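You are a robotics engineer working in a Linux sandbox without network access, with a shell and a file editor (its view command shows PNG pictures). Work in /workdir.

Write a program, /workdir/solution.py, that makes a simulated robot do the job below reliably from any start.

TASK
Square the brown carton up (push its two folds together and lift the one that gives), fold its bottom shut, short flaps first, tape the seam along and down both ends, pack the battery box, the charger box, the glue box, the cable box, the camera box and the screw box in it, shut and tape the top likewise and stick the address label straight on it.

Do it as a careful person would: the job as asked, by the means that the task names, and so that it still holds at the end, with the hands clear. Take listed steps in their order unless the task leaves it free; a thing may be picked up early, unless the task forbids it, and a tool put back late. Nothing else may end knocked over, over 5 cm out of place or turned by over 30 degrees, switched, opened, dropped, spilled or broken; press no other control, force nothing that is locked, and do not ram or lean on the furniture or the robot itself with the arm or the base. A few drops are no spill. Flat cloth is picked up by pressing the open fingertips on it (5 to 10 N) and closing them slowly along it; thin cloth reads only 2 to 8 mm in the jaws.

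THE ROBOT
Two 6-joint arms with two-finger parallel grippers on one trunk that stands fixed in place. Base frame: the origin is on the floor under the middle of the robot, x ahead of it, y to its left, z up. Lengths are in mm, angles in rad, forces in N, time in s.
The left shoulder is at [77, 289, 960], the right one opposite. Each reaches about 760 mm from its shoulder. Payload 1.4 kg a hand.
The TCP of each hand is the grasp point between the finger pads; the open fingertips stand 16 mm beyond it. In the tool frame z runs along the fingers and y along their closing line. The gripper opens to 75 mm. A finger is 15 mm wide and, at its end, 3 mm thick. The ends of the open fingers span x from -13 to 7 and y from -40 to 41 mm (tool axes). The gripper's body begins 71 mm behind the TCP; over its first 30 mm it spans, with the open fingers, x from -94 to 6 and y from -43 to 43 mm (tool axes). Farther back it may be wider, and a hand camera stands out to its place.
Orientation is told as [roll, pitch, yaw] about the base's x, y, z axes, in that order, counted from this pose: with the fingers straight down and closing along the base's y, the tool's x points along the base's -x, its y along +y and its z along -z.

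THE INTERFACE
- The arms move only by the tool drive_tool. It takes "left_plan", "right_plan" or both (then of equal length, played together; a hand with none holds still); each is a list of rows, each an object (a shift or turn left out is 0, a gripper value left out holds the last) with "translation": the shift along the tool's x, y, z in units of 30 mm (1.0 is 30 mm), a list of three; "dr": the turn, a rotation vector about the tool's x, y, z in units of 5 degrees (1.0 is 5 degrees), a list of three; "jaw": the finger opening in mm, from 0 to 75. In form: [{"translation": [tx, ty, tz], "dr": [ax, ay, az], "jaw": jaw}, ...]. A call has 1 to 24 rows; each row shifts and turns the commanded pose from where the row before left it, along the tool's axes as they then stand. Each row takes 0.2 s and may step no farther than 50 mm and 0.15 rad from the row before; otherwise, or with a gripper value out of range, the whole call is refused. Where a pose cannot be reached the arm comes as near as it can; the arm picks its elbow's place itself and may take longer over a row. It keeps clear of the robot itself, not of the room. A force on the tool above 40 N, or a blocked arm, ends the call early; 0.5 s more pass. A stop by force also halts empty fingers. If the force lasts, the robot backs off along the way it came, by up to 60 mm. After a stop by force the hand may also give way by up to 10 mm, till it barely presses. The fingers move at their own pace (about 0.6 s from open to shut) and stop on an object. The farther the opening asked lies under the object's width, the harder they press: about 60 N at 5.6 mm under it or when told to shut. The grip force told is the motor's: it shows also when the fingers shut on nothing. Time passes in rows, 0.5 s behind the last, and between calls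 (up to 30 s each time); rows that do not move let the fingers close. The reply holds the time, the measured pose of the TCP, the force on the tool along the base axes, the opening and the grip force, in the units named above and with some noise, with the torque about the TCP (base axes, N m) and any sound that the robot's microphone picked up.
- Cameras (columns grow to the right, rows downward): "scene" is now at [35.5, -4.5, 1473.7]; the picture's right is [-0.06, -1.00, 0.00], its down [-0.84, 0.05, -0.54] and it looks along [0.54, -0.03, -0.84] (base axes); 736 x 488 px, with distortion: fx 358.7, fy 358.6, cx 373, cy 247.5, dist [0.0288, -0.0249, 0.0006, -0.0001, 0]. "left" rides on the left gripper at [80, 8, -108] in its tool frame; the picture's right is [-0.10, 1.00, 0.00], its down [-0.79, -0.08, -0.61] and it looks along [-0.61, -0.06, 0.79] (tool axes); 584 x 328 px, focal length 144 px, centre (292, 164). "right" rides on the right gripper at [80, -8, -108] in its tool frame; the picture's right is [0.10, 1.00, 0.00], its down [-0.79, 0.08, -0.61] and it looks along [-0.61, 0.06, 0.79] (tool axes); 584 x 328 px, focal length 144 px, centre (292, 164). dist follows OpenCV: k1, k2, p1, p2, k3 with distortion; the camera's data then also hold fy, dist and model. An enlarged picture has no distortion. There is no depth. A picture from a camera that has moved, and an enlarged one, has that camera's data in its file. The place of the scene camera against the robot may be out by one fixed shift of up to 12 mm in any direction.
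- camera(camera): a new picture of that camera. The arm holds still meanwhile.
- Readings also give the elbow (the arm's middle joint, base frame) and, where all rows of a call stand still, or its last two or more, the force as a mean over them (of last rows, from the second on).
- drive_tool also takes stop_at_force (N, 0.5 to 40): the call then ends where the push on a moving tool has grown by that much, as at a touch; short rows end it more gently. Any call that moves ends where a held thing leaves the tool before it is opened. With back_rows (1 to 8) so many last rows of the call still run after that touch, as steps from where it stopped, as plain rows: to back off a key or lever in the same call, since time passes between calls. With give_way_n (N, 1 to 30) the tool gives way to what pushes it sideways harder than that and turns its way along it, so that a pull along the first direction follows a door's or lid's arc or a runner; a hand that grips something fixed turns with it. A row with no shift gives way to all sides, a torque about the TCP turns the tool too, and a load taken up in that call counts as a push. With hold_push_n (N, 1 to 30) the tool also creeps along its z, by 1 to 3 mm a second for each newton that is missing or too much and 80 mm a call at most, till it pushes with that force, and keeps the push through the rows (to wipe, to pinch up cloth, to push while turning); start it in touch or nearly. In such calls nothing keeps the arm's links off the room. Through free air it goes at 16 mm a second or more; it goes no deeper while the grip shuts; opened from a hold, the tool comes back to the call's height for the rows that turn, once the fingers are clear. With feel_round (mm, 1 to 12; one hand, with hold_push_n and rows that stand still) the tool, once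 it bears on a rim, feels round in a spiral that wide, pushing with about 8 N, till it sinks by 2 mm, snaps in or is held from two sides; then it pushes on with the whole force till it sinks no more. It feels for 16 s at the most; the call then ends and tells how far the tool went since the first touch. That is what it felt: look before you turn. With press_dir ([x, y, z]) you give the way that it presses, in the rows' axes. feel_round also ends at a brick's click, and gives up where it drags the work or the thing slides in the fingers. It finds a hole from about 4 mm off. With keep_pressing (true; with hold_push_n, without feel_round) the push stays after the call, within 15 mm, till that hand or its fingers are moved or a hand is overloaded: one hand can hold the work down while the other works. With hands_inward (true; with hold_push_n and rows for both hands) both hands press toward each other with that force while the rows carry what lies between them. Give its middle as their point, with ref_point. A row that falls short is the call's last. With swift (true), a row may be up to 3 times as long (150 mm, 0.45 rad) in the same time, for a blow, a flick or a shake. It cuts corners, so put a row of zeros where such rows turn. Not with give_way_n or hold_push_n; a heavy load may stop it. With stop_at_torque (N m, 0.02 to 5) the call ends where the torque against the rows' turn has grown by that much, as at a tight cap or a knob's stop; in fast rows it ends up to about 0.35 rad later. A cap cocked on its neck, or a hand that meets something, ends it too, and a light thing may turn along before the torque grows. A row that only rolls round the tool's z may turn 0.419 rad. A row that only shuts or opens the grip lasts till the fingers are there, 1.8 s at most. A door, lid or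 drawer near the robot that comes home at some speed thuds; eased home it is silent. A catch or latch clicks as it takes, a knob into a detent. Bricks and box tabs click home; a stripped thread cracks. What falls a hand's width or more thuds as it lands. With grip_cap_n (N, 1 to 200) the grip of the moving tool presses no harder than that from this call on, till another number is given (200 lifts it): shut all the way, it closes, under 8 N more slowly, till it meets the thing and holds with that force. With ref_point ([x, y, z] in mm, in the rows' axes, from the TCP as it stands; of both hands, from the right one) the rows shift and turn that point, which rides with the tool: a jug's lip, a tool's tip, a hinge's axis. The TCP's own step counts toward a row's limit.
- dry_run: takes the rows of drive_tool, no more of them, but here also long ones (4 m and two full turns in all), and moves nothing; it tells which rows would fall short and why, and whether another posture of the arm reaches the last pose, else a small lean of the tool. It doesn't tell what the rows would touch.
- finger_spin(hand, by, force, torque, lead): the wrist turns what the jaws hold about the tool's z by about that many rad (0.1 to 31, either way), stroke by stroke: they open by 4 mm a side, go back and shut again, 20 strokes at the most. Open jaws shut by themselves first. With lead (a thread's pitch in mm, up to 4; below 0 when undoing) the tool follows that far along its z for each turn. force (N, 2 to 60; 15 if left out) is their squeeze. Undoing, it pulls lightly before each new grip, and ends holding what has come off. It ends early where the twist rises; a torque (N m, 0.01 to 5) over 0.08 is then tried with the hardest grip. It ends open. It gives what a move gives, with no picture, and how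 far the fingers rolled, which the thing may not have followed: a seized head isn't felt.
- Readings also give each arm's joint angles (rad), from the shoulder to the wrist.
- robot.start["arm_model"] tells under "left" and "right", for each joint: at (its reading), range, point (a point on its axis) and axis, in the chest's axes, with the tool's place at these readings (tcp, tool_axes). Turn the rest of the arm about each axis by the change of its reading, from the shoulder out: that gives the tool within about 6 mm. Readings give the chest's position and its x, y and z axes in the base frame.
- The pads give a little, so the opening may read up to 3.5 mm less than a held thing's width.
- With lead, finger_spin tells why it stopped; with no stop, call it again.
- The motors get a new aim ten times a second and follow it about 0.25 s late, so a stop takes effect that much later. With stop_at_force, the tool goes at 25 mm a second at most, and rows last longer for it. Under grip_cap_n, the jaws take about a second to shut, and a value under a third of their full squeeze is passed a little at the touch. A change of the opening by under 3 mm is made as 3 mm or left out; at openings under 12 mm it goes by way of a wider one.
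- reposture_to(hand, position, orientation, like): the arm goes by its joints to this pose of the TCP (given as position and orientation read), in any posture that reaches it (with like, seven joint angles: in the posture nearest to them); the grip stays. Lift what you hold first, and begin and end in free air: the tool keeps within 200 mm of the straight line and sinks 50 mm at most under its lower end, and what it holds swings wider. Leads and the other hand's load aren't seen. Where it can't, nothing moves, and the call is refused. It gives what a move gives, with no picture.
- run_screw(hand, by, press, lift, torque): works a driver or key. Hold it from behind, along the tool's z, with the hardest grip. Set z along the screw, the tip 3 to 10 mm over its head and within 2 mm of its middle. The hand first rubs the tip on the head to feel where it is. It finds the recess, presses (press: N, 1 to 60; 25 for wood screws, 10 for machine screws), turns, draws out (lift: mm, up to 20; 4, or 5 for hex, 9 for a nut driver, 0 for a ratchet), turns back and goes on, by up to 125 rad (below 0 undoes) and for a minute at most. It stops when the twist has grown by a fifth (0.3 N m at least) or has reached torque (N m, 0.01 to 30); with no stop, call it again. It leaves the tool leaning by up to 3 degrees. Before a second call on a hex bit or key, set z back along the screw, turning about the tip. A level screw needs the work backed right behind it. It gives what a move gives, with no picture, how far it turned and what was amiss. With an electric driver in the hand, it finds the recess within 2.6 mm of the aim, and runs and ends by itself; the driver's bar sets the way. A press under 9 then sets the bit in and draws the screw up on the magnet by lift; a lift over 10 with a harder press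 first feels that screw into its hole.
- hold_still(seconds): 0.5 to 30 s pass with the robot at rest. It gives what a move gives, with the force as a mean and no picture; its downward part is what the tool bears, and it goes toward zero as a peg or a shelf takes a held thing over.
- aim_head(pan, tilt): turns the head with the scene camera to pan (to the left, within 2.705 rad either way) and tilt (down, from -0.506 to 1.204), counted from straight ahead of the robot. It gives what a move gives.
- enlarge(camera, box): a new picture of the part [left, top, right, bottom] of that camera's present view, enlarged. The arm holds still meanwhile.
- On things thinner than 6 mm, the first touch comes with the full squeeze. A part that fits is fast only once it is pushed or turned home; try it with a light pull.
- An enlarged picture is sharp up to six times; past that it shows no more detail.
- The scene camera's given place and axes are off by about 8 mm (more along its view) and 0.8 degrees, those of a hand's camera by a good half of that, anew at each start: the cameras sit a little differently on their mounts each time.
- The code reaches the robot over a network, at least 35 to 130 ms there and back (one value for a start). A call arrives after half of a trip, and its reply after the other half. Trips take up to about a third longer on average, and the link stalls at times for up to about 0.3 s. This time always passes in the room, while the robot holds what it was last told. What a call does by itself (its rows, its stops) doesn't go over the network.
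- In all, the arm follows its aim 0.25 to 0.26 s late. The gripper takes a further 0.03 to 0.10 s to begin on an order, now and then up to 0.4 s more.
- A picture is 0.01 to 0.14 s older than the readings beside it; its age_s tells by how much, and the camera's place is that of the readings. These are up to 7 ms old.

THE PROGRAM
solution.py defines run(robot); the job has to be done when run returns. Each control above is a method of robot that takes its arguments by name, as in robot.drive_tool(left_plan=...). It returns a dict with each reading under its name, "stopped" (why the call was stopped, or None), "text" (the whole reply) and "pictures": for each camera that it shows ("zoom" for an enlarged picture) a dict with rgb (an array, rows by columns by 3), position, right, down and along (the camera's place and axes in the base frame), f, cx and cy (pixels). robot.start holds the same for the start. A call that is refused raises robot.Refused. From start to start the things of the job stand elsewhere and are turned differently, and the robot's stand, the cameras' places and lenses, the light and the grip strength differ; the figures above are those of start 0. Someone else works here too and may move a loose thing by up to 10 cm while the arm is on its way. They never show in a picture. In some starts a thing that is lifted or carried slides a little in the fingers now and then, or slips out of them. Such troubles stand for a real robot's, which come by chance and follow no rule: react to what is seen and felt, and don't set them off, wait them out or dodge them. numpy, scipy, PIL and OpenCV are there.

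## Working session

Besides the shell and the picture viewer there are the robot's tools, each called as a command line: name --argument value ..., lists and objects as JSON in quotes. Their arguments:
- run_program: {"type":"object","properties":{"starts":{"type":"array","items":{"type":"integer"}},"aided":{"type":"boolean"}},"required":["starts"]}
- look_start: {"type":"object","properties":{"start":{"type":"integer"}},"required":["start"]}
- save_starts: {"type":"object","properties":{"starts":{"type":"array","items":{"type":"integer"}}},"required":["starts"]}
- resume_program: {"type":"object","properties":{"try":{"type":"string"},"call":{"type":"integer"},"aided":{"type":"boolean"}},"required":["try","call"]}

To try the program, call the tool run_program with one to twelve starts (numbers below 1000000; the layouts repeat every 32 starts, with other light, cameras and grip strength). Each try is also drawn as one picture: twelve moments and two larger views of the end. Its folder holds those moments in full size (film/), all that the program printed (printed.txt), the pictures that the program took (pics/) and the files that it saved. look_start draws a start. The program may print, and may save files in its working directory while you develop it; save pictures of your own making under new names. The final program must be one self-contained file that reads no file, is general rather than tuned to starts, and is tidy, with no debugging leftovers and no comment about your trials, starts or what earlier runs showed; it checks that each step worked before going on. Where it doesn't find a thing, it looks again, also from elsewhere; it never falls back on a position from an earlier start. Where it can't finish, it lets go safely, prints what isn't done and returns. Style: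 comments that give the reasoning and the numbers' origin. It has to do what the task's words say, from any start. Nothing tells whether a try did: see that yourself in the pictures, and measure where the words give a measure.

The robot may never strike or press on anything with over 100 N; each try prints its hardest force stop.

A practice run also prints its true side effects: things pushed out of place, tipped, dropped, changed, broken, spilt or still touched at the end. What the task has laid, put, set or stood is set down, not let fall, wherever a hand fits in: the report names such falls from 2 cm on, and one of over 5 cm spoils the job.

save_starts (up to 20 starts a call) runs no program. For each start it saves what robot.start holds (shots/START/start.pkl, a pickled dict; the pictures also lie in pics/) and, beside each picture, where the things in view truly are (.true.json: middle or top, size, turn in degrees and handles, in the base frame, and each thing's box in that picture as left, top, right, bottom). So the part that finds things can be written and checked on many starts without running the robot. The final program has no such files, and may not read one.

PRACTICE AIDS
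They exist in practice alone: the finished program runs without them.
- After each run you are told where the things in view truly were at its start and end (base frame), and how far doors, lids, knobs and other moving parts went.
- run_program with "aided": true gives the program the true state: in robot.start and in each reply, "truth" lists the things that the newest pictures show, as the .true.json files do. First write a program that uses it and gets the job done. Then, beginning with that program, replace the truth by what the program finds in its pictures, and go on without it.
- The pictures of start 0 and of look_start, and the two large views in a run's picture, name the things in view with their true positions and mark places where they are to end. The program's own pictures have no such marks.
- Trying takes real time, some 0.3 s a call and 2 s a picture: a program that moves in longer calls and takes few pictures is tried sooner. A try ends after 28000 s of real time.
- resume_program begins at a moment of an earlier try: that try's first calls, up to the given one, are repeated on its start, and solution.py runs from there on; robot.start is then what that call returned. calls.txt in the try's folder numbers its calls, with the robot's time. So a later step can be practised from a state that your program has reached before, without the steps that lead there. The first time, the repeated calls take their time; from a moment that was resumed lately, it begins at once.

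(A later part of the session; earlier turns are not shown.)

```bash
cd /workdir && for s in 1107 1115 1116; do echo $s; grep PROBE runs/137_start$s/log.txt | sed 's/.*PROBE//' | cut -c1-90 | head -26; done
```

```text
1107
 cable 0 4 [ 1. -3.  1.] z 783 carton [394.9 -56.7   1.4  91.7]
 cable 0 8 [ 1. -3.  3.] z 782 carton [394.7 -56.8   1.4  91.7]
 cable 0 12 [ 1. -1.  2.] z 783 carton [394.8 -56.8   1.4  91.7]
 cable 0 16 [-2.  0. -3.] z 787 carton [394.7 -56.5   1.3  91.7]
 cable 5 12 [ 2. -1.  5.] z 780 carton [394.6 -56.    1.2  91.7]
 cable 5 16 [ 1. -1.  4.] z 780 carton [394.6 -56.    1.2  91.7]
 cable 5 20 [ 1. -3.  5.] z 779 carton [394.6 -56.    1.2  91.7]
 cable 5 24 [ 2. -1.  5.] z 779 carton [394.6 -56.    1.3  91.7]
 cable 0 4 [ 1. -1.  1.] z 784 carton [394.9 -56.5   1.3  91.7]
 cable 0 8 [ 1. -2.  3.] z 782 carton [394.7 -56.6   1.3  91.7]
 cable 0 12 [-0. -1.  2.] z 783 carton [394.9 -56.5   1.4  91.7]
 cable 0 16 [-1.  1. -0.] z 785 carton [394.8 -56.5   1.3  91.7]
 cable 5 12 [-1. -0. -0.] z 785 carton [394.6 -55.7   1.3  91.7]
 cable 5 16 [-1. -1.  0.] z 784 carton [394.8 -55.6   1.3  91.7]
 cable 5 20 [-2.  1.  1.] z 784 carton [394.8 -55.7   1.3  91.7]
 cable 5 24 [-1.  0.  1.] z 784 carton [394.8 -55.7   1.2  91.7]
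 cable 0 4 [ 3.  0. -1.] z 785 carton [394.7 -55.7   1.2  91.7]
 cable 0 8 [-3.  4. -5.] z 789 carton [394.7 -55.6   1.2  91.7]
 cable 0 12 [-3.  4. -6.] z 791 carton [394.7 -55.6   1.2  91.7]
 cable 0 16 [-3.  5. -6.] z 791 carton [394.8 -55.6   1.2  91.7]
 cable 5 12 [-1.  4. -4.] z 789 carton [394.8 -54.7   1.2  91.7]
 cable 5 16 [-2.  3. -4.] z 788 carton [394.6 -54.7   1.3  91.7]
 cable 5 20 [-2.  3. -5.] z 790 carton [394.6 -54.7   1.2  91.7]
 cable 5 24 [-1.  1.  1.] z 783 carton [394.5 -54.7   1.2  91.7]
 cable 5 -10 [ 0.  3. -1.] z 785 carton [394.5 -54.8   1.2  91.7]
 cable 0 4 [ 1. -2.  1.] z 784 carton [394.6 -54.6   1.2  91.7]
1115
 cable 0 4 [ 2. -3.  2.] z 784 carton [369.4 -37.7   1.7  91.1]
 cable 0 8 [ 2. -1.  4.] z 781 carton [369.3 -37.7   1.5  91.1]
 cable 0 12 [-0.  3. -0.] z 785 carton [369.4 -37.6   1.6  91.1]
 cable 0 16 [ 2. -1.  2.] z 784 carton [369.2 -37.5   1.5  91.1]
 cable 5 12 [ 0. -0. -1.] z 786 carton [369.2 -37.    1.5  91.1]
 cable 5 16 [ 1. -1. -1.] z 786 carton [369.2 -37.2   1.5  91.1]
 cable 5 20 [-1. -2. -1.] z 786 carton [369.3 -37.1   1.5  91.1]
 cable 5 24 [-0. -0. -1.] z 786 carton [369.1 -37.    1.4  91.1]
 cable 5 -10 [ 1. -0. -0.] z 786 carton [369.3 -37.1   1.5  91.1]
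 cable 5 -15 [ 0.  0. -1.] z 786 carton [369.2 -37.    1.4  91.1]
 cable 5 -20 [ 2. -2.  1.] z 784 carton [369.3 -37.1   1.5  91.1]
 cable 5 -25 [ -7.  42. -47.] z 832 carton [368.9 -38.2   1.2  91.1]
 screw 0 4 [-1.  0.  1.] z 803 carton [369.2 -37.9   1.8  91.1]
 screw 0 8 [-0.  1.  3.] z 801 carton [369.1 -38.    1.8  91.1]
 screw 0 12 [-0.  1.  2.] z 802 carton [369.1 -38.    1.7  91.1]
 screw 0 16 [-0. -1. -3.] z 807 carton [369.1 -37.9   1.8  91.1]
 screw 5 12 [ 0. -0.  8.] z 796 carton [369.1 -38.    1.8  91.1]
 screw 5 16 [-0. -1.  4.] z 800 carton [369.1 -37.9   1.7  91.1]
 screw 5 20 [-0. -2.  2.] z 802 carton [369.1 -37.9   1.7  91.1]
 screw 5 24 [-2. -1.  1.] z 803 carton [369.1 -37.9   1.7  91.1]
 screw 5 -10 [ 0. -3.  5.] z 799 carton [369.1 -38.    1.7  91.1]
 screw 5 -15 [ 2. -2.  9.] z 795 carton [369.1 -37.9   1.7  91.1]
 screw 5 -20 [ -5.  29. -35.] z 839 carton [369.1 -37.8   1.8  91.1]
1116
 cable 0 4 [ 1.  1. -0.] z 787 carton [377.1 -55.2   1.6  91.5]
 cable 0 8 [-1. -1. -1.] z 788 carton [377.  -55.2   1.6  91.5]
 cable 0 12 [ 1.  2. -2.] z 788 carton [377.  -55.2   1.6  91.5]
 cable 0 16 [ 0. -2.  2.] z 784 carton [377.  -55.2   1.6  91.5]
 cable 5 12 [ 1. -4.  2.] z 785 carton [376.6 -52.9   1.3  91.5]
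 cable 5 16 [ 3. -1.  1.] z 785 carton [376.8 -52.9   1.2  91.5]
 cable 5 20 [ 3. -4.  1.] z 786 carton [376.7 -52.7   1.3  91.5]
 cable 5 24 [ 1. -3. -0.] z 787 carton [376.7 -52.8   1.3  91.5]
 cable 5 -10 [ 4. -3.  1.] z 785 carton [376.7 -52.9   1.2  91.5]
 cable 5 -15 [ 4. -3. -1.] z 787 carton [376.6 -52.8   1.3  91.5]
 cable 5 -20 [ -4.  37. -46.] z 833 carton [376.7 -52.8   1.2  91.5]
 screw 0 4 [ 1. -1.  8.] z 799 carton [376.8 -53.2   1.4  91.5]
 screw 0 8 [ 0. -2.  5.] z 801 carton [376.8 -53.2   1.3  91.5]
 screw 0 12 [ 2. -2.  5.] z 801 carton [376.7 -53.2   1.3  91.5]
 screw 0 16 [ 1. -4.  4.] z 803 carton [376.7 -53.1   1.3  91.5]
 screw 5 12 [-2.  3. -1.] z 808 carton [376.8 -53.1   1.4  91.5]
 screw 5 16 [-4.  3. -1.] z 808 carton [376.8 -53.    1.4  91.5]
 screw 5 20 [0. 3. 6.] z 800 carton [376.8 -53.1   1.4  91.5]
 screw 5 24 [-1.  2.  7.] z 799 carton [376.7 -53.1   1.4  91.5]
 screw 5 -10 [-3.  6. -7.] z 813 carton [376.8 -53.    1.4  91.5]
 screw 0 4 [ 1. -1.  1.] z 805 carton [376.7 -53.2   1.3  91.5]
 screw 0 8 [-0. -1.  0.] z 806 carton [376.8 -53.1   1.4  91.5]
 screw 0 12 [ 1. -3.  0.] z 806 carton [376.7 -53.2   1.3  91.5]
 screw 0 16 [ 3. -3. -1.] z 807 carton [376.8 -53.1   1.3  91.5]
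 screw 5 12 [ 3. -4.  3.] z 803 carton [376.8 -53.2   1.3  91.5]
 screw 5 16 [ 4. -2.  2.] z 804 carton [376.7 -53.2   1.3  91.5]
```

```bash
cd /workdir; for r in 136_start1114 131_start1082; do n=$(grep -n 'passed its limit' runs/$r/log.txt | head -1 | cut -d: -f1); sed -n "$((n-12)),$((n+1))p" runs/$r/log.txt | cut -c1-200; echo; done; grep -n "def hold_ledge" -A92 src/job.py | cut -d- -f2- | cut -c1-220
```

```text
[146  247]  m9 r:[ 370 -459  770] lag[ 3 -4  1] P[0 0 0] w0 
[147  248]  m2 r:[ 371 -462  751] lag[ 2 -2  1] P[0 0 0] w0 
[148  249]  m1 r:[ 373 -462  750] lag[ 0 -1  1] P[0 0 0] w0 
[149  250]  m4 r:[ 376 -466  737] lag[-3  3  2] P[ 0  0 -3] w0 
[150  254]  m14 r:[ 377 -444  738] lag[-1  1 -1] P[ 1  4 -3] w0 
[151  256]  m6 r:[ 382 -442  760] lag[-3  3 -2] P[0 2 3] w0 
[152  260]  m16 r:[ 398 -407  834] lag[-9 12 -3] P[0 1 1] w0 
[153  260]  FIT carton 0.99 [153] [ 454.7 -156.4   -5.7   36.3    0.     0.     0.     0.     0.     0.     0.     0.     0. ] | true 
[154  263]  m11 r:[ 404 -354  873] lag[-9  4 -4] P[0 1 1] w0 
[155  266]  m13 r:[ 412 -288  889] lag[1 0 0] P[0 1 0] w0 
[156  271]  m24 r:[ 430 -173  843] lag[  2  13 -18] P[ 0  0 -1] w0 
[159  274]  m3 r:[ 434 -169  844] lag[0 0 0] P[0 0 0] w0 
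[159  274]  EXC square_once Failed('a move was cut short (stopped in row 3 (left hand): the force on the tool passed its limit at 40 N (the readings are from after the stop); the commanded pose is now
[159  274] > back_off

[168  297]   m4 l:[ 320 -177  739] lag[ 0 -1  2] P[  2   0 -10] w0 LEAD79/0.11 
[169  299]  m9 r:[ 373 -480  771] lag[-1  1  0] P[0 0 0] w0 
[170  300]  m2 r:[ 372 -479  751] lag[ 0 -1  0] P[0 0 0] w0 
[171  302]  m4 r:[ 370 -478  737] lag[ 2 -1  2] P[ 0  0 -3] w0 
[172  305]  m14 r:[ 373 -461  738] lag[ 0  3 -1] P[ 1  4 -3] w0 
[173  307]  m6 r:[ 380 -459  760] lag[-2  4 -2] P[0 2 3] w0 
[174  311]  m16 r:[ 396 -425  831] lag[-9 14 -1] P[0 1 1] w0 
[175  311]  FIT carton 1.00 [175] [ 455.2 -171.6   -5.3   35.1    0.     0.     0.     0.     0.     0.     0.     0.     0. ] | true 
[176  314]  m11 r:[ 400 -369  870] lag[-6  3 -1] P[0 1 1] w0 
[177  317]  m13 r:[ 410 -304  886] lag[1 0 2] P[0 1 0] w0 
[178  323]  m24 r:[ 426 -190  841] lag[  5  14 -16] P[ 0  0 -1] w0 
[181  326]  m3 r:[ 431 -183  841] lag[0 0 0] P[0 0 0] w0 
[181  326]  EXC square_once Failed('a move was cut short (stopped in row 3 (left hand): the force on the tool passed its limit at 40 N (the readings are from after the stop); the commanded pose is now
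[181  326] > back_off

318:    def hold_ledge(self):
        """The lower layer's flap juts 4 mm beyond the upper one's, with a gap between them: the left fingertip feels
        for the table, goes into that gap and holds the lower layer down."""
        arms, scene = self.arms, self.scene
        arms.arm["left"].point = TIP_CORNER
        scene.go("left", ledge_pose(self.carton, -150, TABLE + 30), jaw=0, but=["carton"] if self.carton[WALLS] < 10 else ())
        if not scene.locate("carton", [scene.look("left")], (4, 4, 1), play=10):
            self.confirm_carton()
        place = self.carton[:3]
        arms.line("left", ledge_pose(place, -150, TABLE + 10), step=10)
        arms.settle("left")
        arms.line("left", ledge_pose(place, -150, TABLE - 5), step=2)
        table = arms.spot("left")[2]
        # Right in against the upper layer before it presses, or it slips off the ledge; the carton yields by 4 mm.
        # A raised upper layer is no such stop, and would catch on a hand that had gone in as far.
        depth, yielded = (-125, 4) if self.carton[WALLS] < 4.5 else (-132, 0)
        for ahead in (-146, depth - yielded):
            arms.line("left", ledge_pose(place, ahead, table + 6), step=4)
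            arms.settle("left", within=1, tries=3)
        arms.line("left", ledge_pose(place, depth, table + 1), step=2)
        arms.line("left", arms.goal("left"), push=turn(Z, place[2]) @ LEDGE_PUSH, rows=4)
        self.expect(slice(2), local(place, yielded, 0, 0)[:2])

    def raise_wall(self, place, angles, table, force=1.5):
        push = turn(Z, place[2]) @ vec(0, sin(angles[-1] + 30), cos(angles[-1])) * force
        self.arms.follow({"right": [lifting_pose(place, angle, table) for angle in angles]}, push={"right": push}, step=6)

    def square_once(self):
        arms, scene, table = self.arms, self.scene, TABLE + 2.5
        self.hold_ledge()
        place, walls, K = self.carton[:3], self.carton[WALLS], turn(Z, self.carton[2])
        if walls < 25:
            beside = shifted(lifting_pose(place, 0), -K @ Y * 17)
            scene.go("right", shifted(beside, 30 * Z), jaw=0, but=["carton"])
            arms.line("right", shifted(beside, 10 * Z), step=10)
            arms.settle("right", within=2, tries=2)
            arms.line("right", shifted(beside, -3 * Z), push=-3 * Z, step=4)
            table = arms.spot("right")[2]
            # Slowly, or the fingertip sticks on the table and then jumps at the card.
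            arms.line("right", tip_at(local(place, -35, -286, table), beside[1]), push=K @ vec(0, 4, -3), step=1.5)
            self.raise_wall(place, (3, 6, 10), table, 3)
            self.raise_wall(place, (15, 20, 30, 40), table)
            self.expect(WALLS, 38)
            if not scene.locate("carton", [scene.look_closer("carton")], (8, 8, 3, 10)) or self.carton[WALLS] < 20:
                self.raise_wall(place, (30, 20, 10, 3), table, 0)
                self.expect(WALLS, FLAT + 1)
                raise Failed("the right fold did not give")
            walls = 40
        else:
            walls = max(walls - 25, 20)
            scene.go("right", shifted(lifting_pose(place, walls), -K @ Y * 40), jaw=0, but=["carton"])
        for angles in np.split(np.linspace(walls, 90, 6), 2):
            self.raise_wall(place, angles, table)
            # The creases alone hold the finger back by 20 mm at most.
            if np.linalg.norm(arms.lag("right")) > 35:
                self.raise_wall(place, np.linspace(angles[-1], 20, 4), table, 0)
                raise Failed("the walls are caught")
        # The creases spring back by a third, and less the longer they are held: so the walls go as far as they can.
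        self.raise_wall(place, (105, 120, 135, 148), table)
        arms.hold(8)
        self.raise_wall(place, (135, 120, 105, 90, 75, 60), table, 0)
        arms.shift("right", K @ vec(0, -50, 20))
        arms.line("left", arms.goal("left"), push=0 * Z, rows=3)
        arms.shift("left", K @ vec(-20, 0, 35), step=10)
        self.expect(WALLS, 88)

    def square_up(self):
        for tries in itertools.count():
            self.see_lying()
            if self.carton[WALLS] > 85:
                break
            if tries == 4:
                raise Failed("the walls spring back")
            self.keep_room()
            if self.carton[WALLS] < 25 or distance(self.carton, self.plan.squaring) > 50:
                self.lay_ready()
            self.square_once()
            self.arms.arm["left"].point = TIP
        self.plan.keep_out = self.plan.keep_out_when_square

    # ---- moving the carton

    def carry(self, way_from):
        """Both fingertips squeeze the end walls and take the carton through the stops that way_from gives."""
        self.keep_room()
        arms, way = self.arms, way_from(self.carton)
        leans, mark = self.plan.pokes(way, self.scene.blocks("carton"))
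        if mark < -0.6:
            raise Failed("the hands cannot get at the carton's ends")
        # Once taped it cannot shear, and is turned with as much more squeeze as the arms have room for.
        firm = squeeze_for(way) * (1.5 if self.tipped and way[-1][2] else 1)

        def go(stop, off=0.0, squeeze=0.0, effort=lambda hand: 0, lead=both(lambda hand: 0), **options):
```

```bash
cd /workdir && for r in 136_start1110 136_start1112 137_start1116; do n=$(grep -n 'did not close' runs/$r/log.txt | head -1 | cut -d: -f1); sed -n "$((n-11)),$((n+14))p" runs/$r/log.txt | grep -v 'refind\|back_off\|EXC pack\|FIT carton' | cut -c1-130; echo; done; grep -l 'did not close' runs/1[23]*/printed.txt | wc -l
```

```text
[385  692]   m15 l:[375 429 801] lag[1 3 1] P[0 0 0] w75 
[386  692]   FIT battery 1.00 [386] [364.8 444.5 -46.1] | true None
[387  693]   m2 l:[375 429 775] lag[2 3 0] P[0 0 0] w75 
[388  694]   m1 l:[375 429 772] lag[2 2 3] P[0 0 0] w75 
[389  695]   m1 l:[379 433 776] lag[-2 -1 -1] P[0 0 0] w75 
[390  696]   m1 l:[378 433 777] lag[-1 -1 -2] P[0 0 0] w75 
[391  697]   m4 l:[375 431 748] lag[ 2  0 -1] P[0 0 0] w75 
[392  700]   m1 l:[375 432 746] lag[3 0 1] P[0 0 0] w0 
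[393  701]   m1 l:[375 432 746] lag[3 0 1] P[0 0 0] w0 
[394  702]   m1 l:[375 432 746] lag[3 0 1] P[0 0 0] w75 
[395  703]   m4 l:[377 432 802] lag[ 1 -1 -1] P[0 0 0] w75 
[395  703]   EXC take Failed('the fingers did not close on the battery')
[396  704]  m3 l:[377 433 803] lag[ 0  0 -1] P[0 0 0] w75 r:[ 149 -538  984] lag[ 1 -2  0] P[0 0 0] w0 
[397  706]  m6 l:[372 436 872] lag[1 0 0] P[0 0 0] w75 
[398  707]  m1 r:[ 149 -538  984] lag[ 1 -2  0] P[0 0 0] w0 
[398  707] > pack battery
[399  711]  m15 l:[152 539 986] lag[ 0  4 -2] P[0 0 0] w0 
[400  711]  > take battery
[401  714]   m12 l:[348 453 801] lag[4 4 1] P[0 0 0] w75 
[402  714]   FIT battery 0.10 [402] [368.3 446.8 -44.7] | true None
[402  714]   FIT battery 0.12 [402] [366.5 443.3 -40. ] | true None
[402  714]   FIT battery 0.14 [402] [379.8 442.9 -53.7] | true None

[508  932]  > take charger
[509  938]   m22 l:[347 318 814] lag[3 0 0] P[0 0 0] w70 
[510  938]   FIT charger 1.00 [510] [351.2 334.2 -89.4] | true None
[511  939]   m2 l:[347 317 785] lag[ 4 -1  2] P[0 0 0] w70 
[512  940]   m1 l:[346 315 784] lag[5 2 3] P[0 0 0] w70 
[513  940]   m1 l:[351 317 787] lag[ 1 -1  0] P[0 0 0] w70 
[514  942]   m4 l:[353 317 759] lag[-2 -1  0] P[0 0 0] w70 
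[515  945]   m1 l:[352 317 757] lag[ 0 -1  2] P[0 0 0] w0 
[516  945]   m1 l:[352 317 757] lag[ 0 -1  2] P[0 0 0] w0 
[517  947]   m1 l:[351 317 757] lag[ 0 -1  2] P[0 0 0] w70 
[518  948]   m4 l:[354 317 816] lag[-3 -1 -2] P[0 0 0] w70 
[518  948]   EXC take Failed('the fingers did not close on the charger')
[519  949]  m3 l:[359 316 820] lag[-4  0 -4] P[0 0 0] w70 r:[ 153 -543  982] lag[-1  0  2] P[0 0 0] w0 
[520  951]  m6 l:[354 322 889] lag[ 0  1 -3] P[0 0 0] w70 
[521  952]  m1 r:[ 152 -543  982] lag[-1  0  2] P[0 0 0] w0 
[521  952] > pack charger
[522  957]  m21 l:[149 542 986] lag[ 2  1 -2] P[0 0 0] w0 
[523  957]  > take charger
[524  960]   m10 l:[348 349 810] lag[3 3 4] P[0 0 0] w70 
[525  960]   FIT charger 0.14 [525] [362.8 334.3 -89.5] | true None
[525  960]   FIT charger 0.00 [525] [351.2 334.2 -79.4] | true None
[525  960]   FIT charger 0.17 [525] [365.1 332.1 -96.4] | true None

[386  708]   m8 l:[285 434 803] lag[-1 -1 -1] P[0 0 0] w75 
[387  708]   FIT battery 1.00 [387] [283.7 414.6 -89.8] | true [278.0, 417.0, 749.0] 90.0 tilt 0 @387
[388  709]   m2 l:[283 434 777] lag[ 0 -1 -2] P[0 0 0] w75 
[389  709]   m1 l:[282 433 773] lag[1 0 1] P[0 0 0] w75 
[390  710]   m1 l:[285 433 776] lag[-1  0 -1] P[0 0 0] w75 
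[391  712]   m4 l:[284 433 756] lag[ 0 -1 -9] P[0 0 0] w75 
[392  712]   m1 l:[285 433 756] lag[-1 -1 -9] P[0 0 0] w74 
[393  716]   m1 l:[287 436 757] lag[ -3  -3 -10] P[0 0 0] w0 
[394  717]   m1 l:[287 436 757] lag[ -3  -3 -10] P[0 0 0] w0 
[395  718]   m1 l:[289 432 741] lag[-6  1  6] P[0 0 0] w75 
[396  719]   m4 l:[284 431 802] lag[-1  2  0] P[0 0 0] w75 
[396  719]   EXC take Failed('the fingers did not close on the battery')
[397  720]  m3 l:[285 431 803] lag[-1  0 -2] P[0 0 0] w75 r:[ 152 -543  982] lag[-1  1  0] P[0 0 0] w0 
[398  722]  m6 l:[284 425 871] lag[0 0 0] P[0 0 0] w75 
[399  723]  m1 r:[ 152 -543  982] lag[-1  1  0] P[0 0 0] w0 
[399  723] > pack battery
[400  725]  m7 l:[151 541 983] lag[1 2 1] P[0 0 0] w19 
[401  725]  > take battery
[402  730]   m21 l:[280 394 799] lag[4 2 3] P[0 0 0] w75 
[403  730]   FIT battery 1.00 [403] [296.5 390.4 -88.9] | true [289.0, 395.0, 749.0] 92.0 tilt 0 @403
[403  730]  > take battery

7
```

```bash
cd /workdir && rm -rf tmp/src_ctx23 && cp -r src tmp/src_ctx23 && ./mk.sh src/dbg.py && python3 -c "import ast;ast.parse(open('solution.py').read())"
```

```text
(no output)
```

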